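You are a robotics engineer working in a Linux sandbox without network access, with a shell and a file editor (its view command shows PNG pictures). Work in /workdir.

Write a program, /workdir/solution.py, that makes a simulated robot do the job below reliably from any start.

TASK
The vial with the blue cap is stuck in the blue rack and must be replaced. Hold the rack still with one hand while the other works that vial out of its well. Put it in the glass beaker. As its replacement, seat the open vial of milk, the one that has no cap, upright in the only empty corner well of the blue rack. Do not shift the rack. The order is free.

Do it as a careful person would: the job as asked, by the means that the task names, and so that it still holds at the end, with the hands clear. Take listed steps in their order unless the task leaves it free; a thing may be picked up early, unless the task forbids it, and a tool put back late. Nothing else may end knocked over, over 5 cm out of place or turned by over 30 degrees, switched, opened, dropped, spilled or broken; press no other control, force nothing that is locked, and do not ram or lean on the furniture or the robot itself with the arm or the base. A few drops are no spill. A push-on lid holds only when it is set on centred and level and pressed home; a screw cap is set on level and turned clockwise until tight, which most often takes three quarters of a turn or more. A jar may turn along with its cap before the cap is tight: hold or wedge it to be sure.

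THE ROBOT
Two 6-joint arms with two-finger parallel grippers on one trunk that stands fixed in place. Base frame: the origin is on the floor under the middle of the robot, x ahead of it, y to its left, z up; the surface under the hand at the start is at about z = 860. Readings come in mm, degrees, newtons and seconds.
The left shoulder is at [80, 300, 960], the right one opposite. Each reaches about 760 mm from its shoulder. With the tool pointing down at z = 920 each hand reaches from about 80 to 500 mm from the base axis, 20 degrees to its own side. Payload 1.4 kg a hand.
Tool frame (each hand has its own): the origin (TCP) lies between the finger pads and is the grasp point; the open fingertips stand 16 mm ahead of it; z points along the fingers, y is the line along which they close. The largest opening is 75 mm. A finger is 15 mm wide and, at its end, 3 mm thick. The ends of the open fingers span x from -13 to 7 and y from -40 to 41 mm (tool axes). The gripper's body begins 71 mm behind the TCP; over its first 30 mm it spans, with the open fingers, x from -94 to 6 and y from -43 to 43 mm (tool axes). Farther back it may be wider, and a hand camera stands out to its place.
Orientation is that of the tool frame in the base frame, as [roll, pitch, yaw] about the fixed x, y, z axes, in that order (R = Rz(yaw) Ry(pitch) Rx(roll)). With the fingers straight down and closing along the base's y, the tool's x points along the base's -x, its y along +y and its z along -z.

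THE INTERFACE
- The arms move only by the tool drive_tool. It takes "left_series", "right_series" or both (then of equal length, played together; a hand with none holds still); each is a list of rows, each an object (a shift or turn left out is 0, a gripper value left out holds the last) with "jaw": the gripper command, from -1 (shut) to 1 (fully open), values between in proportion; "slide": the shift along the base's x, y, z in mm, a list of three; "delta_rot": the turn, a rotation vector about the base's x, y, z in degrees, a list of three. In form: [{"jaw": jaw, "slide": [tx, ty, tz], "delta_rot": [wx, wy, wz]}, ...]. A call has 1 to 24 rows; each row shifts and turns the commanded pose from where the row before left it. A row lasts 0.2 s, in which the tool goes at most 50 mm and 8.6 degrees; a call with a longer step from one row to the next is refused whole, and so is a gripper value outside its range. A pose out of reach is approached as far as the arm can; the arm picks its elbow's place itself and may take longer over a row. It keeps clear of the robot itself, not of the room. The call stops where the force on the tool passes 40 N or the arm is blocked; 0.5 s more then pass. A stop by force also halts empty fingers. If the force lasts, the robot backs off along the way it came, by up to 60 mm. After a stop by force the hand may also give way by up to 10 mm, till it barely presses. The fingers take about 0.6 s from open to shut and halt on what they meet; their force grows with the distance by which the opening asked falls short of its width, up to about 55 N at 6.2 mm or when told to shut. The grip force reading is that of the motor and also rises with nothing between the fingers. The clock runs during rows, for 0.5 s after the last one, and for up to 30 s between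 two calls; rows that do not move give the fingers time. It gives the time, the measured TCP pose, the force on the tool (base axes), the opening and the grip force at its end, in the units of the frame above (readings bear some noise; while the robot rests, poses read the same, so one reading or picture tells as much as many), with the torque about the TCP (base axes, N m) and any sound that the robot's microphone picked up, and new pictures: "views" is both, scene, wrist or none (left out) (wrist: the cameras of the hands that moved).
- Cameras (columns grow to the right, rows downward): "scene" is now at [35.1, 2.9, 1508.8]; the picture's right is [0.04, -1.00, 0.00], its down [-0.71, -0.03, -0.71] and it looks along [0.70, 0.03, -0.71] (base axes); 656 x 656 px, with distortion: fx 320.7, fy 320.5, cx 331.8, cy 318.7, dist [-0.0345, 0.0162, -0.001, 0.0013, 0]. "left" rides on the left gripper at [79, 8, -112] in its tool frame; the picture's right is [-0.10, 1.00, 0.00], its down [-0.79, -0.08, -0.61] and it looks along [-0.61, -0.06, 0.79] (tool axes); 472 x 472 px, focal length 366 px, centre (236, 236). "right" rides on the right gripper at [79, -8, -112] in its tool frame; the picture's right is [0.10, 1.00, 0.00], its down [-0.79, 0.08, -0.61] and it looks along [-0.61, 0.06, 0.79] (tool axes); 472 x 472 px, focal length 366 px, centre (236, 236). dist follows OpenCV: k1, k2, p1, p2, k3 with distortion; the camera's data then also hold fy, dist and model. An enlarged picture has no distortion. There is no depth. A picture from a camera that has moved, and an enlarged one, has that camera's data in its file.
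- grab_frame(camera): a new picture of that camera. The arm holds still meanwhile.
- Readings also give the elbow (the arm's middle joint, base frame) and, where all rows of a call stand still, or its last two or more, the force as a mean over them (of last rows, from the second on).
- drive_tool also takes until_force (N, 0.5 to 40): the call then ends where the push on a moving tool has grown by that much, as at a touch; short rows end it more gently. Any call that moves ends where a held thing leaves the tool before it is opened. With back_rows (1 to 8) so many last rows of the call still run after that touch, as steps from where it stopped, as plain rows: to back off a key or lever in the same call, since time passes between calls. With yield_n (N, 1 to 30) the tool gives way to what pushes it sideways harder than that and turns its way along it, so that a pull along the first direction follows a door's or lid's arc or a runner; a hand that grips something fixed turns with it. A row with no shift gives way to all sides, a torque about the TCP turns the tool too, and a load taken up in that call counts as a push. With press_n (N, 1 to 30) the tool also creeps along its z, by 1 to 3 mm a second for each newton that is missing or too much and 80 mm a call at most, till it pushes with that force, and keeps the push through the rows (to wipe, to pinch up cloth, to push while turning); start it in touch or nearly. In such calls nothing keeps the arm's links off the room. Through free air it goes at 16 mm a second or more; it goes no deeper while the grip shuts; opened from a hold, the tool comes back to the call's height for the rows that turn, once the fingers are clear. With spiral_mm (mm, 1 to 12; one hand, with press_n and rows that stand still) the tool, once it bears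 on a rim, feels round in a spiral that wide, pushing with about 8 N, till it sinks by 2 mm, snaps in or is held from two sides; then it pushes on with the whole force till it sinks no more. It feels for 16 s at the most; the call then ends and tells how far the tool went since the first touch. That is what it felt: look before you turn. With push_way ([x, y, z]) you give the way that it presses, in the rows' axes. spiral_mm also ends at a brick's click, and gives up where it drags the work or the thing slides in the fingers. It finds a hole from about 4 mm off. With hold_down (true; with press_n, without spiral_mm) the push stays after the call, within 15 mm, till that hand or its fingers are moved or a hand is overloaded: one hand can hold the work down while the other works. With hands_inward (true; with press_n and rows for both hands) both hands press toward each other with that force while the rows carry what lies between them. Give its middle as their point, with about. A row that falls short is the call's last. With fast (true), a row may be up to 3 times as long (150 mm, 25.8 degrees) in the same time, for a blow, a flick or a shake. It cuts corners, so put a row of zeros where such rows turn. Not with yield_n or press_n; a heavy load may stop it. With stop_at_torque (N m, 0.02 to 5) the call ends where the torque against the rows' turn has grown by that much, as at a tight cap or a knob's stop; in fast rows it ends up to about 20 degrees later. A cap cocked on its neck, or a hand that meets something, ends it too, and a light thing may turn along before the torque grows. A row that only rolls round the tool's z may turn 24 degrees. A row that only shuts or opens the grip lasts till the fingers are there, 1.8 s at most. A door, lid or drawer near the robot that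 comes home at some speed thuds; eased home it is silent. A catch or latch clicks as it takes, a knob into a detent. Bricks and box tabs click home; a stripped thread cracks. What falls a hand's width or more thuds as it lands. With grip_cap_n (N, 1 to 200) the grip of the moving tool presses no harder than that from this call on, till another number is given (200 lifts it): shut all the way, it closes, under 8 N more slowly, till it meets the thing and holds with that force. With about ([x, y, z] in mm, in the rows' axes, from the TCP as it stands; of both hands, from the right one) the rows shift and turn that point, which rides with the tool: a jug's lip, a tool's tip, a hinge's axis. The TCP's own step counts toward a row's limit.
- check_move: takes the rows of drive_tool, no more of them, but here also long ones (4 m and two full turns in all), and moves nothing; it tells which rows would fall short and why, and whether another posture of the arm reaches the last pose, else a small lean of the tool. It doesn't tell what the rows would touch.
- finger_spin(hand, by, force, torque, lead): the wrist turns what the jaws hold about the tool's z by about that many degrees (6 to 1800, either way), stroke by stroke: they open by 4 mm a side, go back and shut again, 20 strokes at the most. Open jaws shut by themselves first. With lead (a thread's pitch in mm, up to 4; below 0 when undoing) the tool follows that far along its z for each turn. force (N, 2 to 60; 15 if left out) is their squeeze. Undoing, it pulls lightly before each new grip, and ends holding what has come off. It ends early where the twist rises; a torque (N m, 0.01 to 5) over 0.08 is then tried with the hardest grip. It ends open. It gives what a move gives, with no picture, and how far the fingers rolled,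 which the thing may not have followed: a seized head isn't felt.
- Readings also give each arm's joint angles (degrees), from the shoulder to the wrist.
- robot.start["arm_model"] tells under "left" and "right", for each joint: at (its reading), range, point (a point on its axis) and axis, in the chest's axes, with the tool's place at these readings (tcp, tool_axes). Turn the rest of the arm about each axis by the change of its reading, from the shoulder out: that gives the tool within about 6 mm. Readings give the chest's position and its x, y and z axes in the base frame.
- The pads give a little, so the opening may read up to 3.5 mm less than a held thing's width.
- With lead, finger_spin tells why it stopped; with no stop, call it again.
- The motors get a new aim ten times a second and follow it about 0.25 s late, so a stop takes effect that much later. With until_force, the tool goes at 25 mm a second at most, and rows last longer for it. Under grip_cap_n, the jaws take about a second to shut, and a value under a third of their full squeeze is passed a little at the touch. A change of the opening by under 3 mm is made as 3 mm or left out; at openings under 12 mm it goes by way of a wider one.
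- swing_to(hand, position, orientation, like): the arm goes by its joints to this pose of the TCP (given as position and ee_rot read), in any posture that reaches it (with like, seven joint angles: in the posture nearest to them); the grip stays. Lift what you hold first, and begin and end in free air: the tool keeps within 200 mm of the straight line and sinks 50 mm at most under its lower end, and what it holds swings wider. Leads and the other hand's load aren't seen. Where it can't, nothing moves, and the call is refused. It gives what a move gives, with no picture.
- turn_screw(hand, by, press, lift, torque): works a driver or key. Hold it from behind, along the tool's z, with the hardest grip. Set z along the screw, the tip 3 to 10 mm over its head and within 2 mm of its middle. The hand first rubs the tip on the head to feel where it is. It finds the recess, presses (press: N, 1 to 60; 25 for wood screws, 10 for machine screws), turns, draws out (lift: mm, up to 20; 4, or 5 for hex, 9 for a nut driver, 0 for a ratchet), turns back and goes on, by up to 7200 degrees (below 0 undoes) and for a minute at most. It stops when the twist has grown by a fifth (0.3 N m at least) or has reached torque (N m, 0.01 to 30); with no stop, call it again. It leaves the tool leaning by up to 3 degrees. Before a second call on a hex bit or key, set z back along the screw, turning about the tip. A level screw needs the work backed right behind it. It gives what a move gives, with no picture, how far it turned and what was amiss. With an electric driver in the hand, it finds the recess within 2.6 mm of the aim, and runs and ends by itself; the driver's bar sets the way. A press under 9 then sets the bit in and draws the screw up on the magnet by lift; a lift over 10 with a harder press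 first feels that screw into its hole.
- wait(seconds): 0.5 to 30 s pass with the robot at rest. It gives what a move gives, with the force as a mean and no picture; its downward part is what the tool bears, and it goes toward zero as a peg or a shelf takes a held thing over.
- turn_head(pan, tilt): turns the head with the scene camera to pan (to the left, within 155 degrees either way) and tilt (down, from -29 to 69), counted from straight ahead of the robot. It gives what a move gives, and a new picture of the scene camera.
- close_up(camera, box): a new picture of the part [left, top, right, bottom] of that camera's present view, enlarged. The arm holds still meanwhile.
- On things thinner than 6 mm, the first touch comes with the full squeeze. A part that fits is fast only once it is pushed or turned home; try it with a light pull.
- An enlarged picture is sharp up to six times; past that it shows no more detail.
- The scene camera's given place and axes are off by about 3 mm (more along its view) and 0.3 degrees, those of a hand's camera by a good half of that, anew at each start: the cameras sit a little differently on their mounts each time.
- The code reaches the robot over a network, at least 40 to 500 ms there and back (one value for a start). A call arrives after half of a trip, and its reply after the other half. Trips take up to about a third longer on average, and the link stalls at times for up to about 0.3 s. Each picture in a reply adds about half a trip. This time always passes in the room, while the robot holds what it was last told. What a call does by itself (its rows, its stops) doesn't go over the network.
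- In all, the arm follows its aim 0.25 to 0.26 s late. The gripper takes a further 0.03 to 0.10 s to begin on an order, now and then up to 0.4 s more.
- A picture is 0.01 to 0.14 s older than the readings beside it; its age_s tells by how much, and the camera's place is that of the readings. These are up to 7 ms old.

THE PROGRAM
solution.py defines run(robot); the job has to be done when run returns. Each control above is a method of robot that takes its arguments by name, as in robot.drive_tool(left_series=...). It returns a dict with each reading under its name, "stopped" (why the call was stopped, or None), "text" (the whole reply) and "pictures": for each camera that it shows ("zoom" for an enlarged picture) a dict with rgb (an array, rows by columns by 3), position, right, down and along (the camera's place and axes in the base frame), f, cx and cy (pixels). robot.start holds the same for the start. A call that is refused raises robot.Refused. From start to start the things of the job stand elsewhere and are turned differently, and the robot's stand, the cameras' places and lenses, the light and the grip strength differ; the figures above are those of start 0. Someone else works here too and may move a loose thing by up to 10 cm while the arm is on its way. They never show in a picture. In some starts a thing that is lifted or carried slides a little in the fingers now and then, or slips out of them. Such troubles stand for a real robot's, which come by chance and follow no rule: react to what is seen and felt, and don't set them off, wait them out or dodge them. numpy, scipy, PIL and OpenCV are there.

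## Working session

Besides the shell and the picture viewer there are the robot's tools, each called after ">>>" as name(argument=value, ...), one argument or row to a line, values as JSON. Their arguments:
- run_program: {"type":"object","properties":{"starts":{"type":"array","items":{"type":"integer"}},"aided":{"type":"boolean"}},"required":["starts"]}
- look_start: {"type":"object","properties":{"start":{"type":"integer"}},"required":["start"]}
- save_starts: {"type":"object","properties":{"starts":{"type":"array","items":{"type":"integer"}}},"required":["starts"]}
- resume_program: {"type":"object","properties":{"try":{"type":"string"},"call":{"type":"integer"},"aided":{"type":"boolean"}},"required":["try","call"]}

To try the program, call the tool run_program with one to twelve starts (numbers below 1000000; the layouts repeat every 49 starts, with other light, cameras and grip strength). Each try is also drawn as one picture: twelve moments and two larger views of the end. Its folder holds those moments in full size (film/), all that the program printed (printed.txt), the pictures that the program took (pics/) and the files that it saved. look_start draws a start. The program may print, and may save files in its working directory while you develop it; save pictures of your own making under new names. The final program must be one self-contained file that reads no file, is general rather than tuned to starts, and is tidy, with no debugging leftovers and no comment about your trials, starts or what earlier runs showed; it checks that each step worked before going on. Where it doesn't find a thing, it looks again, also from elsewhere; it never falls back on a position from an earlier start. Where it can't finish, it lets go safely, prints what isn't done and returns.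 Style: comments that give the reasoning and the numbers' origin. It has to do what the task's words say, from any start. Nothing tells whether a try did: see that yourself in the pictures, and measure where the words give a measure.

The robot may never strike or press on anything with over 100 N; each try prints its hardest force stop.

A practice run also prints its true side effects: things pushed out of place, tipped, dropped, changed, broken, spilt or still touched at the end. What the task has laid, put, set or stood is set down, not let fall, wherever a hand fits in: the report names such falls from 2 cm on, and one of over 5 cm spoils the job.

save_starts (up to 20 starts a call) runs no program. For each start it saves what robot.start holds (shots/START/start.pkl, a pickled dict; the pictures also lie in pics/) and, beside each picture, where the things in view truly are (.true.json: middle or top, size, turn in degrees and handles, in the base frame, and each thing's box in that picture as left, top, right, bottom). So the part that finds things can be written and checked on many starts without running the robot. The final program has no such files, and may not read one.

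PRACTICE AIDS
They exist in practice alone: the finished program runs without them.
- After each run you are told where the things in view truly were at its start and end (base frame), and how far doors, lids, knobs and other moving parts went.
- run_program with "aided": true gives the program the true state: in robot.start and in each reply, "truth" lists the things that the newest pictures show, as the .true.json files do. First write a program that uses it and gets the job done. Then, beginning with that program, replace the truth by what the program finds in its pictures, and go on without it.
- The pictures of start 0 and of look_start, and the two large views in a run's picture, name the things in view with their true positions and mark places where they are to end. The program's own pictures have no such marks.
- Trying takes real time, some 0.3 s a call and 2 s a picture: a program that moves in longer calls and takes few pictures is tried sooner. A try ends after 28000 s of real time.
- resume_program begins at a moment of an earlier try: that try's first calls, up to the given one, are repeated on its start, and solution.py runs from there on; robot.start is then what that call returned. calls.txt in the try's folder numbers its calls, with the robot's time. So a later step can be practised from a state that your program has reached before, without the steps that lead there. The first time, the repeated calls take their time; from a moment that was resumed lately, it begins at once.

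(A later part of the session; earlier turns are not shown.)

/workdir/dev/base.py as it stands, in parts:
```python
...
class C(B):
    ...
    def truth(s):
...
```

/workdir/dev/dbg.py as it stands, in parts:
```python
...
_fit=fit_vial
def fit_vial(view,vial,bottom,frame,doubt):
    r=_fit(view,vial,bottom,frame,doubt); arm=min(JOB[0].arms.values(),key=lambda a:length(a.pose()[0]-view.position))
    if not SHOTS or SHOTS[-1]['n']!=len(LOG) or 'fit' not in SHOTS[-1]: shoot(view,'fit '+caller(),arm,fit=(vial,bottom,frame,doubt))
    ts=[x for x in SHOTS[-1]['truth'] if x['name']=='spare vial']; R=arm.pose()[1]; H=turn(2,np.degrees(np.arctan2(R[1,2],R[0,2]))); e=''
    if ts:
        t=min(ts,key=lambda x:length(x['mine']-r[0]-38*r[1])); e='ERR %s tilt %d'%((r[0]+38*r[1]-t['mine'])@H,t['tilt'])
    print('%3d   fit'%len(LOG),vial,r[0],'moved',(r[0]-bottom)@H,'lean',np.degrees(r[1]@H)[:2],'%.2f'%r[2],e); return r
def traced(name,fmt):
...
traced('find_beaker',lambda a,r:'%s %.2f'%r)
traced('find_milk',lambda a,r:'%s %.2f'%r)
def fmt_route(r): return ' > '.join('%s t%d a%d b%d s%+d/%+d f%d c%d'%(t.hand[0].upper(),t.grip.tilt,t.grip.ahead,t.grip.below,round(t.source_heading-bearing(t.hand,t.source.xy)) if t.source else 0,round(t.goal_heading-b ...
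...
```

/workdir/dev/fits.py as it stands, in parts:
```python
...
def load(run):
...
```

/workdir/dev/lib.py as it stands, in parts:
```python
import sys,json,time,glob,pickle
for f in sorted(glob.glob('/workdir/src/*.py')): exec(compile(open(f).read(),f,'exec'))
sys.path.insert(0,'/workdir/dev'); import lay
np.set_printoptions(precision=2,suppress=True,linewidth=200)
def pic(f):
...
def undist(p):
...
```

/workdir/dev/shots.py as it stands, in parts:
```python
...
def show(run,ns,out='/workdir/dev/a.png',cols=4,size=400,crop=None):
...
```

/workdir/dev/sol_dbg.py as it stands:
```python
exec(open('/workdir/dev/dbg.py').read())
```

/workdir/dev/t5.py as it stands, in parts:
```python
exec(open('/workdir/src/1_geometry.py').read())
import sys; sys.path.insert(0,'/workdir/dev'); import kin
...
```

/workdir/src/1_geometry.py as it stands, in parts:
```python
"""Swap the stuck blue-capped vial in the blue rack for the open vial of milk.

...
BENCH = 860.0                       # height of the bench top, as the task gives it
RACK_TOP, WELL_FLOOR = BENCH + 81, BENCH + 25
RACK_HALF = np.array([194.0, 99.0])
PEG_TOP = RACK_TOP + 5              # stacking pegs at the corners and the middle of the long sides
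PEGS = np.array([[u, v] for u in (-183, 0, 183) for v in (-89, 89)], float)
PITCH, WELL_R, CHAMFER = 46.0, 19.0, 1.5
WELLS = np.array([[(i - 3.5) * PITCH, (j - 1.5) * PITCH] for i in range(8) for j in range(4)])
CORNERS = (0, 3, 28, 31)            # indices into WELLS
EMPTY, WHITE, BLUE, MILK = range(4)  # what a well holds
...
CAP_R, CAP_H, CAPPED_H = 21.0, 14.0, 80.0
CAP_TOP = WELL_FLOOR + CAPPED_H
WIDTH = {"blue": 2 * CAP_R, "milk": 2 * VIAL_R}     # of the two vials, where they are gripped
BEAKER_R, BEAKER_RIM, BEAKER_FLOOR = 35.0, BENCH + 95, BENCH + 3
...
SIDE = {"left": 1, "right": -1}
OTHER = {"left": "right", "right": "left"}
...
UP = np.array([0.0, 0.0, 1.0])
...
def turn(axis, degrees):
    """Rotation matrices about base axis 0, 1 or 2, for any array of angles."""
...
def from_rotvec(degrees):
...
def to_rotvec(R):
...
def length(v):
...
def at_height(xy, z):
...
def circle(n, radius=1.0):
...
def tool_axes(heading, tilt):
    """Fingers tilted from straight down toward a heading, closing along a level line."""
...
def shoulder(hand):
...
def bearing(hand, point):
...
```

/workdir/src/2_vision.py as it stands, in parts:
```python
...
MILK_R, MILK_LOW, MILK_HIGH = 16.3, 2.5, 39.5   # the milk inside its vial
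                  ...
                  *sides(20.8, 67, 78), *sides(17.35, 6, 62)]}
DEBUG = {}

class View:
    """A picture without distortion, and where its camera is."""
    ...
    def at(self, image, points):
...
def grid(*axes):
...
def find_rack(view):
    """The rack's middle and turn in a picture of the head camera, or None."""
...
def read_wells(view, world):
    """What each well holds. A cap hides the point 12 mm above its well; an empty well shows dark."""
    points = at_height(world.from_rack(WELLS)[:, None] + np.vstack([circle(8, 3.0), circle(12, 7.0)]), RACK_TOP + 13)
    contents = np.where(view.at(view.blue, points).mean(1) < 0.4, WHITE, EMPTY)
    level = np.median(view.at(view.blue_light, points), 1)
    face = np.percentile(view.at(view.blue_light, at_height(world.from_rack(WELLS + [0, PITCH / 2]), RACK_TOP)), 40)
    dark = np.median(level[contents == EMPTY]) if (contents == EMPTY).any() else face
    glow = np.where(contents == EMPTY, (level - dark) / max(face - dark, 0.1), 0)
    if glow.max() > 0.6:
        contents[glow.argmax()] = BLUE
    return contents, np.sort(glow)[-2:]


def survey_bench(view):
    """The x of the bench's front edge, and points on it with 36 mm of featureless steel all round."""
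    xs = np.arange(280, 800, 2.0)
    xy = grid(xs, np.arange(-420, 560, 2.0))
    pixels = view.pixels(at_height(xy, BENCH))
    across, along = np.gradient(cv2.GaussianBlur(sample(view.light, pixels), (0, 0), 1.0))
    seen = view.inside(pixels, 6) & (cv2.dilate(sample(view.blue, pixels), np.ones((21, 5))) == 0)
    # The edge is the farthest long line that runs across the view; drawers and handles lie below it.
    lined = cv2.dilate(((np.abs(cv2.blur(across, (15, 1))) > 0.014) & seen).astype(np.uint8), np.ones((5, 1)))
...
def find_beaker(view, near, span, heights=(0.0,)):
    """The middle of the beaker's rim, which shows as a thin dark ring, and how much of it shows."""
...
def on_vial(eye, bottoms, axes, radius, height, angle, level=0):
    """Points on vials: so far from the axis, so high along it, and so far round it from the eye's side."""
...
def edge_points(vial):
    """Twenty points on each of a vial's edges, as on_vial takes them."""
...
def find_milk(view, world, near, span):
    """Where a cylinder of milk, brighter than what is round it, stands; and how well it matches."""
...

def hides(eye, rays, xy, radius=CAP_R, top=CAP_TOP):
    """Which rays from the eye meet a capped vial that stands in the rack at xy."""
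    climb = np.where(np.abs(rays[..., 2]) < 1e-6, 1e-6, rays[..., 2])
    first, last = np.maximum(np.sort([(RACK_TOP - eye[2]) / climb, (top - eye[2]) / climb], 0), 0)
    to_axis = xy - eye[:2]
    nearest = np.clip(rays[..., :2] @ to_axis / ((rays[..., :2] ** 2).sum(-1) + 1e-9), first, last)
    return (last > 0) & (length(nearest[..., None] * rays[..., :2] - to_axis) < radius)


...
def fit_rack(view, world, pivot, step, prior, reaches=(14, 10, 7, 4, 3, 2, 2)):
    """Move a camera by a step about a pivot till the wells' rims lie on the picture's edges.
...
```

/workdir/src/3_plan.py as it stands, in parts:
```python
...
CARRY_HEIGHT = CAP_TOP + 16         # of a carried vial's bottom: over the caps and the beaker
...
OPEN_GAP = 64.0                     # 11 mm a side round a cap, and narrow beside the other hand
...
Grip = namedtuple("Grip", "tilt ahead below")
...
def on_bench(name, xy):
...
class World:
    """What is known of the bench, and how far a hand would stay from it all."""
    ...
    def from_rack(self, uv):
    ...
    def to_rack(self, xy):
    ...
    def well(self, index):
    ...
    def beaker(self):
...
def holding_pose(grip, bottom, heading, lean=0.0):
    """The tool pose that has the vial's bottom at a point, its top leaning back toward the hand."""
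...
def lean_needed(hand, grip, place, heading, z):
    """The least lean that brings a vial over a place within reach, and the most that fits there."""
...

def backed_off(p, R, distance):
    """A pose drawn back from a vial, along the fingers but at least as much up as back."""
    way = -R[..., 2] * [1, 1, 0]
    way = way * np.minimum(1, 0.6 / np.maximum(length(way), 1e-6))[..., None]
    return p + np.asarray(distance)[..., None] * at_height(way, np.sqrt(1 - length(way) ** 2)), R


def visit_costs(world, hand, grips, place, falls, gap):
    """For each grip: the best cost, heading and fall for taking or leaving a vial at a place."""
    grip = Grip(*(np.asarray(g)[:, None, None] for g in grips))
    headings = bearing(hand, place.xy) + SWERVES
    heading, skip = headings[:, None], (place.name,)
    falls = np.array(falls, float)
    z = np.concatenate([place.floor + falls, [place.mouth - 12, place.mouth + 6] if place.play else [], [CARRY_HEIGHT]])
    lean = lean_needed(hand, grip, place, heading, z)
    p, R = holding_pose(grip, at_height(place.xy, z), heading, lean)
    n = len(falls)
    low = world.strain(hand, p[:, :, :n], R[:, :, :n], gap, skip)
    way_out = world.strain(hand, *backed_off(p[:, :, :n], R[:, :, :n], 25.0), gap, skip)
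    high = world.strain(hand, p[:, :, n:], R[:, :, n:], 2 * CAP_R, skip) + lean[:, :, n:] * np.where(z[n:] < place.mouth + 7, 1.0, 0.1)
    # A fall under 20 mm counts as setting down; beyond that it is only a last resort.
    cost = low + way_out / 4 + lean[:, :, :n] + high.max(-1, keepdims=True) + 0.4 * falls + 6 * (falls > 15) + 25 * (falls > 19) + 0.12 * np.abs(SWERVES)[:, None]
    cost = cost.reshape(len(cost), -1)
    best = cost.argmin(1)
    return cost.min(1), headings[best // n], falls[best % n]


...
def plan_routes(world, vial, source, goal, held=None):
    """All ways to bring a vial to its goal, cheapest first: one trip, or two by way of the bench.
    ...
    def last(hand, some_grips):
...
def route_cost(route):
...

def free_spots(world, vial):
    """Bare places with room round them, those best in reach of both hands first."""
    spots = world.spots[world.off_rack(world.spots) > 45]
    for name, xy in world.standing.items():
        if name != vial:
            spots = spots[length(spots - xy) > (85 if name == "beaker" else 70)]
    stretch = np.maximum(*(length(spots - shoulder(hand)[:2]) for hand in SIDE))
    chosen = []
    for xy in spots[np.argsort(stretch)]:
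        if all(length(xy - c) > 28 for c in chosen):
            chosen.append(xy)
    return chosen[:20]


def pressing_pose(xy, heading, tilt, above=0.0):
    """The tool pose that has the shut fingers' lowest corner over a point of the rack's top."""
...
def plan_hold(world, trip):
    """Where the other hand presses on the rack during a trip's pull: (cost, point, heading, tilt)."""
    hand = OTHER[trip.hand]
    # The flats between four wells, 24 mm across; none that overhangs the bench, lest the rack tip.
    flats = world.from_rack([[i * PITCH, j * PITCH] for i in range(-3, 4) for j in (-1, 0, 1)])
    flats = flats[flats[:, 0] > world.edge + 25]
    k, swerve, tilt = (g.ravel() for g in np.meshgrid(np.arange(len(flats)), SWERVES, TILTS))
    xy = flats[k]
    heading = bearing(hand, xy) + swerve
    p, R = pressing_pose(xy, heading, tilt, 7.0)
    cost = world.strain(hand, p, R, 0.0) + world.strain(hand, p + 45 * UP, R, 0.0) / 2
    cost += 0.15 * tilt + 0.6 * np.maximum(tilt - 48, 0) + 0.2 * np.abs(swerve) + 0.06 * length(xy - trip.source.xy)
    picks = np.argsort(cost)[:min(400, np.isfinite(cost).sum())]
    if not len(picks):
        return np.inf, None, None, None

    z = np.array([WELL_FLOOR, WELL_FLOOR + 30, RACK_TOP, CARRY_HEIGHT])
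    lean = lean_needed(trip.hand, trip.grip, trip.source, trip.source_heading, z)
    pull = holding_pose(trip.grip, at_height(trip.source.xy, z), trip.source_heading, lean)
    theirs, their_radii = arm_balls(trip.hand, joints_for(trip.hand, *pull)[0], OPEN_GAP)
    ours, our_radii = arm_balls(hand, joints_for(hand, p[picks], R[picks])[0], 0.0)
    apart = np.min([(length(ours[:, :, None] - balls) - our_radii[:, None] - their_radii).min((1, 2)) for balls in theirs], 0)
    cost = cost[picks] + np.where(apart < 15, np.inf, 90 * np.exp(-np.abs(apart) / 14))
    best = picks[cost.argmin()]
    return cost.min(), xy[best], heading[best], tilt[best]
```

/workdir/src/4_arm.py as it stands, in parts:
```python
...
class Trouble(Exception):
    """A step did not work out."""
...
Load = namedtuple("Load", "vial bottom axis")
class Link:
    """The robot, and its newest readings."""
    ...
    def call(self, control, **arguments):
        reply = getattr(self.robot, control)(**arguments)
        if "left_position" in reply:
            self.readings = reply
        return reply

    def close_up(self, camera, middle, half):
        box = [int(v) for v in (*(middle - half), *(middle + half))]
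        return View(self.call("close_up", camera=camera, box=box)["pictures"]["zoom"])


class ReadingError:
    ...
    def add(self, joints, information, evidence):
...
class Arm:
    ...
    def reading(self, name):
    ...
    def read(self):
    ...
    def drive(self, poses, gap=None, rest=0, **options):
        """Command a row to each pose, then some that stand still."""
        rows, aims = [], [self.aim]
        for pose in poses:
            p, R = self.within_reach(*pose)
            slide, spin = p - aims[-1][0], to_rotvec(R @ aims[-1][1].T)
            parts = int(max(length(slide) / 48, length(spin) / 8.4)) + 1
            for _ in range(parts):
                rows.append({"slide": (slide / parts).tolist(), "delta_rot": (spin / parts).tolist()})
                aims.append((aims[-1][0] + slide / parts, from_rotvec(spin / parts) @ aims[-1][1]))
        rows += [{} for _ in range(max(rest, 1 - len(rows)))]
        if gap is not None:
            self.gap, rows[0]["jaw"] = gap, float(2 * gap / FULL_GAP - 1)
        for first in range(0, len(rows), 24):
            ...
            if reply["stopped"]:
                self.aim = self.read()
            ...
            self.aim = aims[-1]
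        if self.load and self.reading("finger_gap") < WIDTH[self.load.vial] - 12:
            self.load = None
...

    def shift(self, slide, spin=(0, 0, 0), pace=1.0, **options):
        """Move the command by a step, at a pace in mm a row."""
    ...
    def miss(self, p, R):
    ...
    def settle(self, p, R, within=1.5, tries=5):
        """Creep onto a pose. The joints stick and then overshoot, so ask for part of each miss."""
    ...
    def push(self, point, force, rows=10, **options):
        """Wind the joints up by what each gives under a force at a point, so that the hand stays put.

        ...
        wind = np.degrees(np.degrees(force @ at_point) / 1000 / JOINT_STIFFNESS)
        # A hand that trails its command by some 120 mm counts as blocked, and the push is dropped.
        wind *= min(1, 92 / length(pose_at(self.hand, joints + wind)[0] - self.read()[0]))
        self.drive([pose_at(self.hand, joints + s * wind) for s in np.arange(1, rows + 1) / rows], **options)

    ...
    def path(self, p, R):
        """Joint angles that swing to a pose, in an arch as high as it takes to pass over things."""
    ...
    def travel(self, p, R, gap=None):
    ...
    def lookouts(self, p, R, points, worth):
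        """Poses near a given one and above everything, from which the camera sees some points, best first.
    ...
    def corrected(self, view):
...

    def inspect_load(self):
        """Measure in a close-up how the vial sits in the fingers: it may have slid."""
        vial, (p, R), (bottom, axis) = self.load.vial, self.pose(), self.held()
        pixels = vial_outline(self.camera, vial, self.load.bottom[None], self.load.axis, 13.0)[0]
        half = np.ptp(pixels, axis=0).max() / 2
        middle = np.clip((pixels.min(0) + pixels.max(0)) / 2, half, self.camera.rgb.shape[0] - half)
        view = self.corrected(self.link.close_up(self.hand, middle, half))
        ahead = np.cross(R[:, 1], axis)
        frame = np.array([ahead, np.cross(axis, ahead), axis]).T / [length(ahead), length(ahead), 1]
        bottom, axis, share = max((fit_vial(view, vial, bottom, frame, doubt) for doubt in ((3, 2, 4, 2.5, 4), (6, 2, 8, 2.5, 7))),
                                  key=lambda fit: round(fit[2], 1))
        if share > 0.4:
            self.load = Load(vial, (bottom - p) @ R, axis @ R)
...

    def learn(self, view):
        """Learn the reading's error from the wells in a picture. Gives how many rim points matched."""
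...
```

```bash
cd /workdir; python3 - <<'EOF'
def edit(f, *pairs):
    s=open(f).read()
    for a,b in pairs:
        if isinstance(a,tuple):
            i=s.index(a[0]); j=s.index(a[1],i) if a[1] else len(s); s=s[:i]+b+s[j:]
        else:
            assert s.count(a)==1,(a,s.count(a)); s=s.replace(a,b)
    open(f,'w').write(s)
import inspect; open('dev/ed.py','w').write('''def edit(f, *pairs):
    f='/workdir/src/'+f+'.py' if '/' not in f else f
    s=open(f).read()
    for a,b in pairs:
        if isinstance(a,tuple):
            i=s.index(a[0]); j=s.index(a[1],i) if a[1] else len(s); s=s[:i]+b+s[j:]
        else:
            assert s.count(a)==1,(a,s.count(a)); s=s.replace(a,b)
    open(f,'w').write(s)
''')
edit('src/1_geometry.py',
('PITCH, WELL_R, CHAMFER','FEET = np.array([[u, v] for u in (-186, -156, -20, 20, 156, 186) for v in (-92, 92)], float)   # their ends\nPITCH, WELL_R, CHAMFER'))
edit('src/2_vision.py',
('    return contents, np.sort(glow)[-2:]\n','''    return contents


def milk_seated(view, world, well):
    """Whether milk lies deep in a well: its top shows white in the mouth, and not over the far rim."""
    middle = world.from_rack(WELLS[well])
    away = (middle - view.position[:2]) / length(middle - view.position[:2])
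    top, rim = (at_height(middle + d * away + circle(8, 2.0), z) for d, z in ((10, WELL_FLOOR + MILK_HIGH), (WELL_R + 3, RACK_TOP)))
    red = view.log_planes[0]
    return np.median(view.at(red, top)) - np.median(view.at(red, rim)) > 0.4 and view.at(view.blue, top).mean() < 0.3
'''),
('def hides(','''def find_cap(view, world, near, span):
    """Where a blue-capped vial stands outside the rack, and how much of its cap shows."""
    box = np.array([at_height(world.from_rack((RACK_HALF + 3) * corner), z) for corner in grid((-1, 1), (-1, 1)).reshape(-1, 2)
                    for z in (BENCH, PEG_TOP)])
    blue = cv2.fillConvexPoly(view.blue.astype(np.uint8), cv2.convexHull(view.pixels(box).astype(np.int32)), 0)
    count, _, stats, middles = cv2.connectedComponentsWithStats(blue)
    rays = view.rays(middles[1:])
    caps = view.position + rays * ((BENCH + CAPPED_H - CAP_H / 2 - view.position[2]) / rays[:, 2:])
    shares = stats[1:, cv2.CC_STAT_AREA] * (length(caps - view.position) / view.f) ** 2 / (np.pi * CAP_R**2)
    shares *= (np.abs(caps[:, :2] - near) < span).all(1) & (shares < 2)
    return (caps[shares.argmax(), :2], shares.max()) if count > 1 else (near, 0.0)


def hides('''))
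edit('src/3_plan.py',
(('def backed_off(','def visit_costs'),'''def backed_off(p, R, distance, slope=0.6):
    """A pose drawn back from a vial: along the fingers, but by no more than a share of the way back."""
    way = -R[..., 2] * [1, 1, 0]
    way = way * np.minimum(1, slope / np.maximum(length(way), 1e-6))[..., None]
    return p + np.asarray(distance)[..., None] * at_height(way, np.sqrt(1 - length(way) ** 2)), R


'''),
(('    # The flats between four wells','    k, swerve, tilt'),'''    # The flats between four wells, 24 mm across. Where the rack overhangs the bench's edge, only
    # those among the feet that stand on the bench, or the push would tip it.
    flats = world.from_rack([[i * PITCH, j * PITCH] for i in range(-3, 4) for j in (-1, 0, 1)])
    feet = world.from_rack(FEET)
    support = cv2.convexHull(feet[feet[:, 0] > world.edge + 5].astype(np.float32))
    flats = flats[[cv2.pointPolygonTest(support, tuple(xy), True) > 10 for xy in flats]]
'''),
('def free_spots(','''def plan_put_down(world, vial, hand, grip):
    """The place on the bench, and the heading, at which a hand can best stand the vial it holds."""
    grips = Grip(*(np.array([g]) for g in grip))
    options = [(visit_costs(world, hand, grips, on_bench(vial, xy), [0], WIDTH[vial] + 12), xy) for xy in free_spots(world, vial)]
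    (_, heading, _), xy = min(options, key=lambda option: option[0][0][0])
    return on_bench(vial, xy), heading[0]


def free_spots('''))
edit('src/4_arm.py',
('''        reply = getattr(self.robot, control)(**arguments)
''','''        try:
            reply = getattr(self.robot, control)(**arguments)
        except self.robot.Refused as refusal:
            raise Trouble(f"{control} was refused: {refusal}") from refusal
'''),
('''        # A hand that trails its command by some 120 mm counts as blocked, and the push is dropped.
        wind *= min(1, 92 /''','''        # A hand that trails its command by some 90 mm counts as blocked, and the push is dropped.
        wind *= min(1, 70 /'''),
(('    def inspect_load','    def learn'),'''    def inspect_load(self):
        """Measure in a close-up how the vial sits in the fingers: it may have slid."""
        (vial, bottom, axis), (p, R) = self.load, self.pose()
        radius, height, angle, _ = edge_points(vial)
        pixels = self.camera.pixels(on_vial(self.camera.position, bottom[None], axis, radius + 10, height - 10 * (height < 7), angle)[0])
        half = min(np.ptp(pixels, axis=0).max(), len(self.camera.rgb)) / 2
        middle = np.clip((pixels.min(0) + pixels.max(0)) / 2, half, len(self.camera.rgb) - half)
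        bottom, axis, clarity = fit_vial(self.corrected(self.link.close_up(self.hand, middle, half)), vial, *self.held(), 6, 6)
        if clarity > CLEAR:
            self.load = Load(vial, (bottom - p) @ R, axis @ R)

'''))
edit('src/2_vision.py',('DEBUG = {}','CLEAR = 0.18            # fit_vial\'s clarity is 0.25 to 0.55 on a vial, and about 0.1 on anything else\nDEBUG = {}'))
EOF
cat > src/5_job.py <<'EOF'
# ---------------------------------------------------------------------------------------------
# The job.
# ---------------------------------------------------------------------------------------------
HOLD_FORCE = 9.0        # N on the rack: well over the joints' friction, and what the soft arm can keep up
GRIP_FORCE = {"blue": 200, "milk": 30}      # N: the hardest grip on the stuck cap, less on the open glass
ATTEMPTS = 8            # trips and fresh starts allowed for each vial
NAMES = {"blue": "blue-capped vial", "milk": "vial of milk", "beaker": "beaker"}


class Job:
    def __init__(self, robot):
        self.link, self.world = Link(robot), World()
        self.arms = {hand: Arm(self.link, hand, self.world) for hand in SIDE}
        for hand, arm in self.arms.items():
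            arm.partner = self.arms[OTHER[hand]]
        self.pan, self.overview = None, None    # where the head looks, and its picture from there
        self.corner = None                      # the well that the milk goes into
        self.pressing = {}                      # for a hand that holds the rack down, its command before it pressed
        self.parked = set()

    def carrier(self):
        return next((arm for arm in self.arms.values() if arm.load), None)

    # Looking with the head.

    def turn_head(self, pan):
        if pan != self.pan:
            self.pan, self.overview = pan, View(self.link.call("turn_head", pan=pan, tilt=48)["pictures"]["scene"])

    def close_up(self, xy, radius):
        """An enlarged picture, free of distortion, of what lies within a radius of a point."""
        point, size = at_height(xy, BENCH + 50), self.overview.rgb.shape[0]
        half = min(size // 2, radius * self.overview.f / ((point - self.overview.position) @ self.overview.axes[:, 2]))
        return self.link.close_up("scene", np.clip(self.overview.pixels(point), half, size - half), half)

    def locate_rack(self, near):
        """Measure the rack's pose in a close-up and give that picture, or None if it is not there."""
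        world, view = self.world, self.close_up(near, 260)
        found = find_rack(view)
        if found is None:
            return None
        world.rack_xy, yaw = found
        # The grid looks the same after half a turn; keep the wells' numbers as they were.
        world.rack_yaw = yaw if world.rack_yaw is None else world.rack_yaw + (yaw - world.rack_yaw + 90) % 180 - 90
        if world.contents is None:
            world.contents = read_wells(view, world)
        prior = np.diag(1 / np.array([8, 8, 0.3, 0.03, 0.03, 2]) ** 2)
        step, _, _, matched = fit_rack(view, world, at_height(world.rack_xy, RACK_TOP), np.zeros(6), prior, (5, 3, 2, 2))
        if matched > 100:
            world.rack_xy, world.rack_yaw = world.rack_xy - step[:2], world.rack_yaw - step[5]
        return view

    def survey(self):
        """Find the bench's edge, the rack and its empty corner well, turning the head till they show."""
        world = self.world
        for pan in (0, 15, -15, 30, -30, 50, -50):
            self.turn_head(pan)
            view = self.close_up((turn(2, pan) @ [560, 70, 0])[:2], 540)
            rack, bench, world.contents = find_rack(view), survey_bench(view), None
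            if rack and bench and self.locate_rack(rack[0]):
                corners = [k for k in CORNERS if world.contents[k] == EMPTY]
                if len(corners) == 1:
                    self.corner, (world.edge, world.spots) = corners[0], bench
                    return
        raise Trouble("the blue rack with its one empty corner well was not found")

    def searches(self, last):
        """Pictures to search for a thing, each with the middle and half width of the area it covers."""
        if last is not None:
            yield self.close_up(last, 200), last, 150
        areas = np.array([[590.0, -180], [590, 130], [590, 440], [590, -480]])
        for near in areas[:2]:
            yield self.close_up(near, 300), near, 250
        for near in areas[::-1]:
            self.turn_head(round(np.degrees(np.arctan2(near[1], near[0]))))
            yield self.close_up(near, 300), near, 250
        for arm in self.arms.values():      # the hands see behind what hides it from the head
            if not arm.load:
                near = np.array([560.0, 100 * SIDE[arm.hand]]) if last is None else last
                heading = bearing(arm.hand, near)
                self.parked.discard(arm.hand)
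                arm.travel(shoulder(arm.hand) + turn(2, heading) @ [380, 0, 200], tool_axes(heading, 12))
                view = arm.corrected(arm.view())
                self.park(arm)
                yield view, near, 200

    def locate(self, name):
        """Find the beaker or a vial on the bench, and note where it stands; forget it if it is nowhere."""
        find, enough = {"beaker": (find_beaker, 0.4), "milk": (find_milk, 0.75), "blue": (find_cap, 0.25)}[name]
        pan = self.pan
        for view, near, span in self.searches(self.world.standing.get(name)):
            xy, score = find(view, near, span) if name == "beaker" else find(view, self.world, near, span)
            if score > enough:
                self.world.standing[name] = xy[:2]
                break
        else:
            self.world.standing.pop(name, None)
        self.turn_head(pan)

    def look_round(self):
        """See where everything is now: things get moved, and vials slip."""
        world, held = self.world, self.carrier() and self.carrier().load.vial
        view = self.locate_rack(world.rack_xy)
        if view is None:
            self.survey()
            view = self.locate_rack(world.rack_xy)
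        self.locate("beaker")
        world.contents[(world.contents == BLUE) | (world.contents == MILK)] = EMPTY
        if held != "blue" and "blue" not in world.standing:
            world.contents[read_wells(view, world) == BLUE] = BLUE
        if held != "blue" and BLUE not in world.contents:
            self.locate("blue")
        if milk_seated(view, world, self.corner):
            world.contents[self.corner] = MILK
            world.standing.pop("milk", None)
        elif held != "milk":
            self.locate("milk")

    def delivered(self, vial):
        if vial == "milk":
            return self.world.contents[self.corner] == MILK
        places = [self.world.standing.get(name) for name in ("blue", "beaker")]
        return all(xy is not None for xy in places) and length(places[0] - places[1]) < BEAKER_R - 8

    # Moving the hands.

    @staticmethod
    def parking_pose(hand, tilt=30.0):
        """High and to the side, out of the head camera's view of the bench."""
        heading = 37 * SIDE[hand]
        return shoulder(hand) + turn(2, heading) @ [300 + 3 * max(0, tilt - 30), 0, 120], tool_axes(heading, tilt)

    def rise(self, arm):
        """From the start pose: straight up past the things' tops, then to the side."""
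        p, R = arm.aim
        arm.shift([0, 0, max(0, CAP_TOP + 25 - p[2])], pace=30)
        q, Q = self.parking_pose(arm.hand)
        arm.shift(q - arm.aim[0], to_rotvec(Q @ R.T), pace=30)
        self.parked.add(arm.hand)

    def withdraw(self):
        """Bring both hands out of the way from wherever they are; the one on the rack goes last."""
        for arm in sorted(self.arms.values(), key=lambda a: a.hand in self.pressing):
            if arm.hand in self.parked:
                continue
            if arm.hand in self.pressing:
                self.let_go_of_rack(arm)
            elif arm.load and arm.held()[0][2] < CARRY_HEIGHT - 10:
                arm.shift((CARRY_HEIGHT + 8 - arm.held()[0][2]) * UP, pace=6)
            elif not arm.load and arm.pose()[0][2] < CAP_TOP + 20:
                self.back_off(arm)
            self.park(arm)

    def park(self, arm):
        arm.travel(*self.parking_pose(arm.hand, arm.grip().tilt if arm.load else 30))
        self.parked.add(arm.hand)

    @staticmethod
    def back_off(arm):
        """Lift open fingers away. At first only up: the arm's weight makes the lift begin late."""
        arm.shift(18 * UP, pace=4)
        p, R = arm.pose()
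        arm.shift(backed_off(p, R, 55.0, 0.3)[0] - p, pace=8)

    def calibrate(self, arm, p, R):
        """Look at the rack from near a pose, so that the hand knows where it truly is there."""
        def worth(shown, steepness):
            return 25 * np.minimum((shown * np.clip(steepness - 0.25, 0, 0.4) / 0.4).sum(1), 6)

        wells = at_height(self.world.from_rack(WELLS[self.world.contents == EMPTY]), RACK_TOP)
        for pose in arm.lookouts(p, R, wells, worth):
            arm.travel(*pose, gap=None if arm.load else OPEN_GAP)
            if arm.learn(arm.view()):
                return
        raise Trouble(f"the {arm.hand} hand's camera could not make out the rack")

    def face(self, arm, p, R, xy, radius, low, high):
        """Go near a pose, to where the hand's camera shows all of an upright cylinder; give the picture."""
        points = np.vstack([at_height(xy + circle(6, radius), z) for z in (low, high)])
        arm.travel(*arm.lookouts(p, R, points, lambda shown, steepness: 30 * shown.sum(1))[0], gap=None if arm.load else OPEN_GAP)
        view = arm.view()
        arm.learn(view)
        return arm.corrected(view)

    def hold_rack(self, arm, xy, heading, tilt):
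        """Set the shut fingertips on the rack's top and press down."""
        self.calibrate(arm, *pressing_pose(xy, heading, tilt))
        arm.travel(*pressing_pose(xy, heading, tilt, 34))
        arm.learn(arm.view())
        arm.drive([], gap=0.0)
        arm.settle(*pressing_pose(xy, heading, tilt, 16), within=4)
        arm.settle(*pressing_pose(xy, heading, tilt, 6), within=2)
        arm.shift([0, 0, -8])
        self.pressing[arm.hand] = arm.aim
        arm.push(at_height(xy, RACK_TOP), -HOLD_FORCE * UP)

    def let_go_of_rack(self, arm):
        p, R = self.pressing[arm.hand]
        arm.shift(p - arm.aim[0], to_rotvec(R @ arm.aim[1].T), pace=12)
        del self.pressing[arm.hand]
        arm.shift(50 * UP, pace=8)

    @staticmethod
    def over(arm, place, heading, z):
        """The tool pose that has the vial's bottom at a height over a place, as it now sits in the hand."""
        grip = arm.grip()
        R = tool_axes(heading, grip.tilt + lean_needed(arm.hand, grip, place, heading, z))
        R = R @ from_rotvec(np.degrees(np.cross(arm.load.axis, UP @ tool_axes(0, grip.tilt))))
        return at_height(place.xy, z) - R @ arm.load.bottom, R

    @staticmethod
    def grasp(arm, vial, bottom):
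        """Shut the fingers on an upright vial and note how it sits in them."""
        arm.drive([], gap=0.0, rest=3, grip_cap_n=GRIP_FORCE[vial])
        if abs(arm.reading("finger_gap") - WIDTH[vial] + 1.5) > 3.5:
            arm.drive([], gap=OPEN_GAP, rest=2)
            raise Trouble(f"the fingers missed the {NAMES[vial]}")
        p, R = arm.pose()
        arm.load = Load(vial, (bottom - p) @ R * [1, 0, 1], UP @ R * [1, 0, 1])

    def let_go(self, arm, room):
        """Open the fingers by a little room a side and lift them off the vial."""
        gap, arm.load = WIDTH[arm.load.vial] + 2 * room, None
        arm.drive([], gap=gap, rest=2)
        self.back_off(arm)

    def raise_to(self, arm, trip, z, pace):
        """Follow the way up out of the trip's source, from wherever the vial is now."""
        now = arm.held()[0][2]
        steps = np.linspace(now, z, max(3, int(abs(z - now) / pace) + 1) + 1)
        poses = [self.over(arm, trip.source, trip.source_heading, h) for h in steps]
        (p0, R0), (q, Q) = poses[0], arm.aim
        arm.drive([(q + p - p0, R @ R0.T @ Q) for p, R in poses[1:]])

    def lower(self, arm, place, heading, z, stride):
        """Lower the vial over a place, stride by stride. False if it meets something above that height."""
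        owed = 0.0      # how far the command has gone down without the vial following
        while (now := arm.held()[0][2]) > z + 1.5:
            if owed > 14:       # the joints' friction alone holds the hand back by up to 8 mm
                return False
            slide, spin = arm.miss(*self.over(arm, place, heading, max(now - stride, z - 1)))
            slide[:2] *= 0.6
            arm.shift(slide, 0.6 * spin, pace=2.5)
            owed = max(0.0, owed - slide[2] - 2 * (now - arm.held()[0][2]))
        return True

    # The steps.

    def pull_out(self, trip, hold):
        """Work the blue vial out of its well while the other hand holds the rack down."""
        arm, holder = self.arms[trip.hand], self.arms[OTHER[trip.hand]]
        bottom = at_height(trip.source.xy, WELL_FLOOR)
        p, R = holding_pose(trip.grip, bottom, trip.source_heading)
        self.parked.clear()
        self.hold_rack(holder, *hold)
        self.calibrate(arm, p, R)
        arm.travel(*backed_off(p, R, 40.0))
        arm.learn(arm.view())
        arm.settle(*backed_off(p, R, 12.0), within=4)
        arm.learn(arm.view())
        arm.settle(p + UP, R, within=2)
        self.grasp(arm, "blue", bottom)
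        try:
            for _ in range(12):
                self.raise_to(arm, trip, min(arm.held()[0][2] + 18, RACK_TOP + 22), 2.5)
                if arm.held()[0][2] > RACK_TOP + 12:
                    break
            else:
                raise Trouble("the blue-capped vial did not come out")
        except Trouble:
            arm.shift(arm.read()[0] - arm.aim[0], pace=10)      # slacken, or the hand would jump on letting go
            if arm.load:
                self.let_go(arm, 9)
            raise
        self.world.contents[trip.source.name] = EMPTY
        self.let_go_of_rack(holder)
        self.raise_to(arm, trip, CARRY_HEIGHT + 4, 6)
        self.park(holder)

    def pick_up(self, trip, vial):
        """Take a vial that stands on the bench, looking at it from ever nearer."""
        arm, bottom = self.arms[trip.hand], at_height(trip.source.xy, BENCH)
        self.parked.discard(arm.hand)
        view = self.face(arm, *holding_pose(trip.grip, bottom, trip.source_heading), trip.source.xy, 28, BENCH, BENCH + CAPPED_H)
        for doubt, back, within in ((16, 28.0, 5), (8, 0.0, 2.5), (4, 0.0, 1.5)):
            bottom, _, clarity = fit_vial(view or arm.corrected(arm.view()), vial, bottom, UP, doubt, 1)
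            if clarity < CLEAR:
                raise Trouble(f"the {NAMES[vial]} is not where it was")
            p, R = backed_off(*holding_pose(trip.grip, bottom, trip.source_heading), back)
            if back:
                arm.travel(p, R)
            arm.settle(p, R, within=within)
            view = None
        self.grasp(arm, vial, bottom)
        del self.world.standing[vial]
        self.raise_to(arm, trip, CARRY_HEIGHT + 4, 7)

    def stand(self, arm, place, heading):
        """Stand the vial on the bench: lower it till it sinks no more."""
        vial = arm.load.vial
        arm.travel(*self.over(arm, place, heading, CARRY_HEIGHT + 4))
        arm.inspect_load()
        arm.settle(*self.over(arm, place, heading, BENCH + 50), within=10)
        arm.inspect_load()
        arm.settle(*self.over(arm, place, heading, BENCH + 18), within=4)
        self.lower(arm, place, heading, BENCH - 16, 4)
        if arm.held()[0][2] > BENCH + 14:
            raise Trouble(f"the {NAMES[vial]} met something above the bench")
        arm.shift(9 * UP)
        self.world.standing[vial] = arm.held()[0][:2]
        self.let_go(arm, 9)

    def put_in_beaker(self, arm, place, heading, fall):
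        """Lower the blue vial into the beaker as far as the fingers allow, keeping its rim in sight."""
        def sight(view, rim, span, heights):
            rim, share = find_beaker(view, rim[:2], span, rim[2] - BEAKER_RIM + np.arange(-heights, heights + 1, 2.0))
            if share < 0.25:
                raise Trouble("the beaker is not where it was")
            self.world.standing["beaker"] = rim[:2]
            return rim, self.world.beaker()

        view = self.face(arm, *self.over(arm, place, heading, CARRY_HEIGHT), place.xy, BEAKER_R + 10, BEAKER_RIM, BEAKER_RIM)
        rim, place = sight(view, at_height(place.xy, BEAKER_RIM), 30, 10)
        arm.travel(*self.over(arm, place, heading, CARRY_HEIGHT))
        arm.inspect_load()
        arm.settle(*self.over(arm, place, heading, rim[2] + 6), within=4)
        if not self.lower(arm, place, heading, rim[2] - 30, 9):
            raise Trouble("the blue-capped vial did not go into the beaker")
        rim, place = sight(arm.corrected(arm.view()), rim, 10, 6)
        arm.inspect_load()
        floor = BEAKER_FLOOR + rim[2] - BEAKER_RIM
        self.lower(arm, place, heading, floor + fall + 14, 10)
        self.lower(arm, place, heading, floor + fall, 5)
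        arm.view()
        self.world.standing["blue"] = place.xy
        self.let_go(arm, 2)

    def seat(self, arm, place, heading, fall):
        """Lower the milk into its well, which leaves it 1.5 mm of play, as far as the fingers allow."""
        self.calibrate(arm, *self.over(arm, place, heading, CARRY_HEIGHT))
        arm.inspect_load()
        arm.travel(*self.over(arm, place, heading, CARRY_HEIGHT))
        arm.settle(*self.over(arm, place, heading, RACK_TOP + 18), within=4)
        arm.learn(arm.view())
        for _ in range(3):
            arm.inspect_load()
            arm.settle(*self.over(arm, place, heading, RACK_TOP + 8), within=2)
            arm.learn(arm.view())
            arm.inspect_load()
            arm.settle(*self.over(arm, place, heading, RACK_TOP + 5), within=1.5, tries=3)
            if self.lower(arm, place, heading, RACK_TOP - 12, 4):
                break
            arm.shift(36 * UP, pace=5)      # it stands on the rim
        else:
            raise Trouble("the vial of milk did not go into its well")
        self.lower(arm, place, heading, WELL_FLOOR + fall + 10, 8)
        self.lower(arm, place, heading, WELL_FLOOR + fall, 4)
        arm.view()
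        self.let_go(arm, 3)

    # The plan.

    def routes(self, vial, source, held=None):
        if vial == "blue" and "beaker" not in self.world.standing:
            raise Trouble("the beaker was not found")
        goal = self.world.beaker() if vial == "blue" else self.world.well(self.corner)
        routes = plan_routes(self.world, vial, source, goal, held)
        if not routes:
            raise Trouble(f"no hand can bring the {NAMES[vial]} to its place")
        return routes

    def take(self, vial):
        """Get a vial into the hand from which its best route leads on. Gives that hand's trip."""
        world = self.world
        if vial in world.standing:
            trip = self.routes(vial, on_bench(vial, world.standing[vial]))[0][0]
            self.pick_up(trip, vial)
        elif vial == "blue" and BLUE in world.contents:
            routes = self.routes(vial, world.well(int(np.argmax(world.contents == BLUE))))
            firsts = filter(None, (next((r for r in routes if r[0].hand == hand), None) for hand in SIDE))
            (trip, *_), hold = min(((r, plan_hold(world, r[0])) for r in firsts), key=lambda o: route_cost(o[0]) + o[1][0])
            if not np.isfinite(hold[0]):
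                raise Trouble("no hand can hold the rack while the other pulls")
            self.pull_out(trip, hold[1:])
        else:
            raise Trouble(f"the {NAMES[vial]} was not found")
        return trip

    def advance(self, vial):
        """Make one trip with a vial: to its goal, or to a place on the bench on the way there."""
        trip = None if self.carrier() else self.take(vial)
        arm = self.carrier()
        self.parked.discard(arm.hand)
        arm.inspect_load()
        if trip is None or np.abs(np.subtract(arm.grip(), trip.grip)).max() > 6:
            trip = self.routes(vial, None, (arm.hand, arm.grip()))[0][0]
        if trip.goal.name == vial:
            self.stand(arm, trip.goal, trip.goal_heading)
        elif vial == "blue":
            self.put_in_beaker(arm, trip.goal, trip.goal_heading, trip.fall)
        else:
            self.seat(arm, trip.goal, trip.goal_heading, trip.fall)

    def put_down(self):
        arm = self.carrier()
        self.parked.discard(arm.hand)
        self.stand(arm, *plan_put_down(self.world, arm.load.vial, arm.hand, arm.grip()))

    def attempt(self, step, *arguments):
        """Try a step; then, however it went, clear the hands and look at what has come of it."""
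        for action in (lambda: step(*arguments), self.withdraw, self.withdraw, self.look_round):
            try:
                action()
            except Trouble as trouble:
                print(f"Setback: {trouble}.")

    def work(self):
        """Do the job. Gives what is not done."""
        for arm in self.arms.values():
            self.rise(arm)
        self.survey()
        rack = self.world.from_rack(PEGS)
        self.look_round()
        for vial in ("blue", "milk"):
            for _ in range(ATTEMPTS):
                if not self.delivered(vial):
                    self.attempt(self.advance, vial)
            for _ in range(2):
                if self.carrier():
                    self.attempt(self.put_down)
        undone = [text for vial, text in (("blue", "the blue-capped vial is not in the beaker"),
                                          ("milk", "the vial of milk is not in the corner well")) if not self.delivered(vial)]
        shifted = length(self.world.from_rack(PEGS) - rack).max()
        return undone + [f"the rack has shifted by {shifted:.0f} mm"] * int(shifted > 8)


def run(robot):
    try:
        undone = Job(robot).work()
    except Trouble as trouble:
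        undone = [f"nothing was moved, since {trouble}"]
    print("Not done: " + "; ".join(undone) + "." if undone else "Done: both vials are seen in their places.")
EOF
python3 - <<'EOF'
import sys; sys.path.insert(0,'/workdir/dev')
from ed import edit
edit('/workdir/dev/dbg.py',
("def fit_vial(view,vial,bottom,frame,doubt):\n    r=_fit(view,vial,bottom,frame,doubt);","def fit_vial(view,vial,bottom,frame,doubt,ld):\n    r=_fit(view,vial,bottom,frame,doubt,ld);"),
("fit=(vial,bottom,frame,doubt))","fit=(vial,bottom,frame,doubt,ld))"),
("traced('find_milk',","traced('find_cap',lambda a,r:'%s %.2f'%r)\ntraced('plan_hold',lambda a,r:'c%.0f %s t%s'%(r[0],a[0].to_rack(r[1]) if r[1] is not None else None,r[3]))\ntraced('find_milk',"))
EOF
cd dev; sed -i 's/^import sys,json,time$/import sys,json,time/' tplan.py; python3 tplan.py 8 10 12 13 17 18 34 40 44 1 15 27 38 5 6| cut -c1-100
cat > tcap.py <<'EOF'
from lib import *
for k in lay.IDS:
    L=lay.truth(k); v=View(undist(pic(f'/workdir/shots/{k}/pics/000_scene.png'))); w=World(); w.rack_xy,w.rack_yaw=find_rack(v)
    c=find_cap(v,w,np.array([600,0]),600); m=find_milk(v,w,np.array([590,-180]),250); e=length(m[0]-L['milk'])
    if c[1]>0.1 or m[1]<0.85 or e>8: print(k,'cap',c,'milk %.2f err %.0f'%(m[1],e))
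for run in ('018_start7','018_start9','018_start20','018_start5','018_start1'):
    for s in pickle.load(open(f'/workdir/runs/{run}/shots.pkl','rb')):
        if s['who']=='head locate_rack' and s['rack'][2] is not None:
            v=View(s['picture']); w=World(); w.rack_xy,w.rack_yaw,w.contents=s['rack']; k=[k for k in CORNERS if w.contents[k] in (EMPTY,MILK)][0]
            print(s['n'],int(w.contents[k]==MILK),int(milk_seated(v,w,k)),'B' if BLUE in w.contents else '-','B' if BLUE in read_wells(v,w) else '-','%.1f'%find_cap(v,w,w.rack_xy,400)[1],end=' | ')
    print()
EOF
python3 tcap.py
```

```text
 8 y -25 L t44 a5 o16 s+0/+0 f0 c8 > R t48 a5 o16 s+0/+0 f14 c24 H[138 -46] t83 c78      | L t54 a6 
10 y 180 L t48 a5 o16 s+0/+0 f0 c9 > R t36 a4 o16 s+0/+0 f14 c19 H[0 0] t65 c66          | L t54 a6 
12 y 103 L t52 a6 o16 s-30/+0 f0 c19 > R t46 a5 o16 s+0/+0 f14 c21 H[-92   0] t48 c25    | L t42 a5 
13 y  19 R t62 a7 o16 s+10/+0 f18 c64 H[-138    0] t46 c26                               | L t59 a10
17 y-169 L t59 a6 o16 s+0/+10 f18 c59 H[46  0] t62 c55                                   | L t36 a4 
18 y 113 L t44 a5 o16 s+0/+0 f0 c10 > R t46 a5 o16 s+0/+0 f14 c22 H[-138    0] t48 c28   | R t32 a4 
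34 y -81 R t48 a5 o16 s-20/+0 f14 c37 H[-46   0] t20 c37                                 | R t40 a5 
40 y   2 R t59 a6 o16 s+0/+0 f18 c58 H[92  0] t54 c41                                    | R t71 a11
44 y 155 L t48 a5 o16 s+0/+0 f0 c8 > R t44 a5 o16 s+0/+0 f14 c20 H[0 0] t65 c73          | L t65 a7 
 1 y 108 L t44 a5 o16 s+0/+0 f0 c9 > R t50 a6 o16 s+0/+0 f14 c30 H[-138    0] t56 c33    | L t65 a7 
15 y  75 L t46 a5 o16 s+0/+0 f0 c52 > R t56 a6 o16 s+0/+0 f18 c47 H[-92 -46] t54 c33     | L t68 a7 
27 y  76 L t44 a5 o16 s+0/+0 f14 c39 H[-92 -46] t56 c32                                  | L t65 a7 
38 y -91 R t65 a7 o12 s+10/+0 f18 c65 NOHOLD                                             | R t48 a5 
 5 y 180 L t52 a6 o16 s+0/+0 f0 c24 > R t46 a5 o16 s+0/+0 f14 c21 H[138   0] t65 c42     | L t52 a6 
 6 y 170 L t68 a7 o16 s-20/+0 f0 c30 > R t46 a5 o16 s+0/+0 f14 c21 H[138   0] t62 c42    | L t56 a6 Traceback (most recent call last):
  File "/workdir/dev/tcap.py", line 3, in <module>
    L=lay.truth(k); v=View(undist(pic(f'/workdir/shots/{k}/pics/000_scene.png'))); w=World(); w.rack_xy,w.rack_yaw=find_rack(v)
                                                                                              ^^^^^^^^^^^^^^^^^^^^
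TypeError: cannot unpack non-iterable NoneType object
```

```bash
cd /workdir/dev; python3 - <<'EOF'
from ed import edit
edit('1_geometry',("for v in (-92, 92)], float)   # their ends","for v in (-86, 86)], float)   # their ends"))
edit('3_plan',(("    # The flats between four wells","    k, swerve, tilt"),'''    # The flats between four wells, 24 mm across. Where the rack overhangs the bench's edge, a push
    # outside the feet that stand on the bench would tip it. Its middle is always safe: it stands.
    flats = world.from_rack([[i * PITCH, j * PITCH] for i in range(-3, 4) for j in (-1, 0, 1)])
    feet = world.from_rack(FEET)
    support = cv2.convexHull(np.vstack([feet[feet[:, 0] > world.edge + 4], world.rack_xy + circle(4, 3.0)]).astype(np.float32))
    flats = flats[[cv2.pointPolygonTest(support, tuple(xy), True) > 0 for xy in flats]]
'''))
EOF
python3 tplan.py 8 10 17 34 40 44 38 7 48 27 | cut -c1-100; sed -i 's/w.rack_xy,w.rack_yaw=find_rack(v)/w.rack_xy,w.rack_yaw=L["rack"],L["yaw"]/' tcap.py; python3 tcap.py
```

```text
 8 y -25 L t44 a5 o16 s+0/+0 f0 c8 > R t48 a5 o16 s+0/+0 f14 c24 H[138 -46] t83 c78      | L t54 a6 
10 y 180 L t48 a5 o16 s+0/+0 f0 c9 > R t36 a4 o16 s+0/+0 f14 c19 H[0 0] t65 c66          | L t54 a6 
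17 y-169 L t59 a6 o16 s+0/+10 f18 c59 H[46  0] t62 c55                                   | L t36 a4 
34 y -81 R t48 a5 o16 s-20/+0 f14 c37 H[-92   0] t16 c23                                 | R t40 a5 
40 y   2 R t59 a6 o16 s+0/+0 f18 c58 H[92  0] t54 c41                                    | R t71 a11
44 y 155 L t48 a5 o16 s+0/+0 f0 c8 > R t44 a5 o16 s+0/+0 f14 c20 H[92  0] t62 c57        | L t65 a7 
38 y -91 R t65 a7 o12 s+10/+0 f18 c65 H[-92 -46] t20 c21                                 | R t48 a5 
 7 y -93 R t62 a7 o16 s+10/+0 f18 c60 H[-92   0] t32 c22                                 | R t48 a5 
48 y  92 L t44 a5 o16 s+0/+0 f0 c11 > R t32 a4 o16 s+0/+0 f14 c18 H[-138    0] t46 c26   | R t36 a4 
27 y  76 L t44 a5 o16 s+0/+0 f14 c39 H[-138    0] t46 c26                                | L t65 a7 
1 cap (array([644.4 , 276.86]), np.float64(0.21880203852439337)) milk 1.00 err 1
8 cap (array([455.13, 119.97]), np.float64(0.10354802893566911)) milk 0.91 err 6
9 cap (array([1005.75, -342.43]), np.float64(0.0036170553101603524)) milk 0.57 err 252
12 cap (array([622.46, 201.  ]), np.float64(0.11994345028719362)) milk 0.87 err 6
13 cap (array([727.74,  63.32]), np.float64(0.1989517916199211)) milk 0.97 err 9
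16 cap (array([729.5 , 228.94]), np.float64(0.11895531025779893)) milk 0.98 err 6
18 cap (array([370.36, 107.41]), np.float64(0.1710445069455893)) milk 0.56 err 349
19 cap (array([576.78, -42.03]), np.float64(0.28461524169224967)) milk 1.00 err 12
21 cap (array([1292.92, -472.09]), np.float64(0.0)) milk 0.58 err 295
22 cap (array([672.76, 310.2 ]), np.float64(0.2580984907207062)) milk 0.98 err 4
24 cap (array([709.79, 305.14]), np.float64(0.21028952574973814)) milk 0.58 err 42
30 cap (array([1316.35, -359.27]), np.float64(0.0)) milk 0.98 err 9
36 cap (array([736.16, 234.02]), np.float64(0.5096984955975316)) milk 0.85 err 15
45 cap (array([676.64,  38.83]), np.float64(0.021793411821355413)) milk 0.95 err 12
46 cap (array([675.46, 216.83]), np.float64(0.15783208005789984)) milk 0.98 err 12
48 cap (array([621.77, 225.47]), np.float64(0.026321802532424263)) milk 0.58 err 278
8 0 0 B B 0.0 | 63 0 0 - B 0.0 | 108 0 0 - B 0.0 | 147 1 1 - B 0.0 | 
8 0 0 B B 0.0 | 65 0 0 - - 0.0 | 111 0 0 - - 0.0 | 146 1 1 - - 0.0 | 
8 0 0 B B 0.0 | 65 0 0 - - 0.0 | 115 1 1 - - 0.0 | 
8 0 0 B B 0.0 | 66 0 0 - B 1.0 | 72 0 0 - B 1.0 | 87 0 0 - B 1.0 | 93 0 0 - B 1.0 | 99 0 0 - B 1.0 | 105 0 0 - B 1.0 | 111 0 0 - B 1.0 | 130 0 0 - B 1.0 | 182 1 1 - B 1.0 | 
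8 0 0 B B 0.1 | 29 0 0 B B 0.1 | 49 0 0 B B 0.1 | 110 0 0 - - 0.8 | 118 0 0 - - 0.8 | 124 0 0 - - 0.8 | 130 0 0 - - 0.8 | 136 0 0 - - 0.8 | 185 1 1 - - 0.8 | 
```

```bash
cd /workdir/dev; cat > tglow.py <<'EOF'
from lib import *
ims=[]
for run,n in (('018_start7',8),('018_start7',63),('018_start5',8),('018_start5',66)):
    s=[s for s in pickle.load(open(f'/workdir/runs/{run}/shots.pkl','rb')) if s['n']==n and 'rack' in s['who']][0] if n>8 else [s for s in pickle.load(open(f'/workdir/runs/{run}/shots.pkl','rb')) if s['n']==8][0]
    v=View(s['picture']); w=World(); w.rack_xy,w.rack_yaw,w.contents=s['rack']; c=read_wells(v,w); im=s['picture']['rgb'][...,::-1].copy()
    for k in np.nonzero(c==BLUE)[0]: cv2.circle(im,tuple(v.pixels(at_height(w.from_rack(WELLS[k]),RACK_TOP+13)).astype(int)),3,(0,255,0),-1)
    m=v.pixels(at_height(w.rack_xy,RACK_TOP)); ims.append(cv2.getRectSubPix(im,(560,420),tuple(m)))
cv2.imwrite('a.png',np.vstack([np.hstack(ims[:2]),np.hstack(ims[2:])]))
for k in (9,18,21,24,48): print(k,lay.truth(k)['milk'])
EOF
python3 tglow.py
```

```text
9 [ 505. -285.]
18 [ 451. -327.]
21 [ 515. -307.]
24 [ 551. -298.]
48 [ 528. -328.]
```

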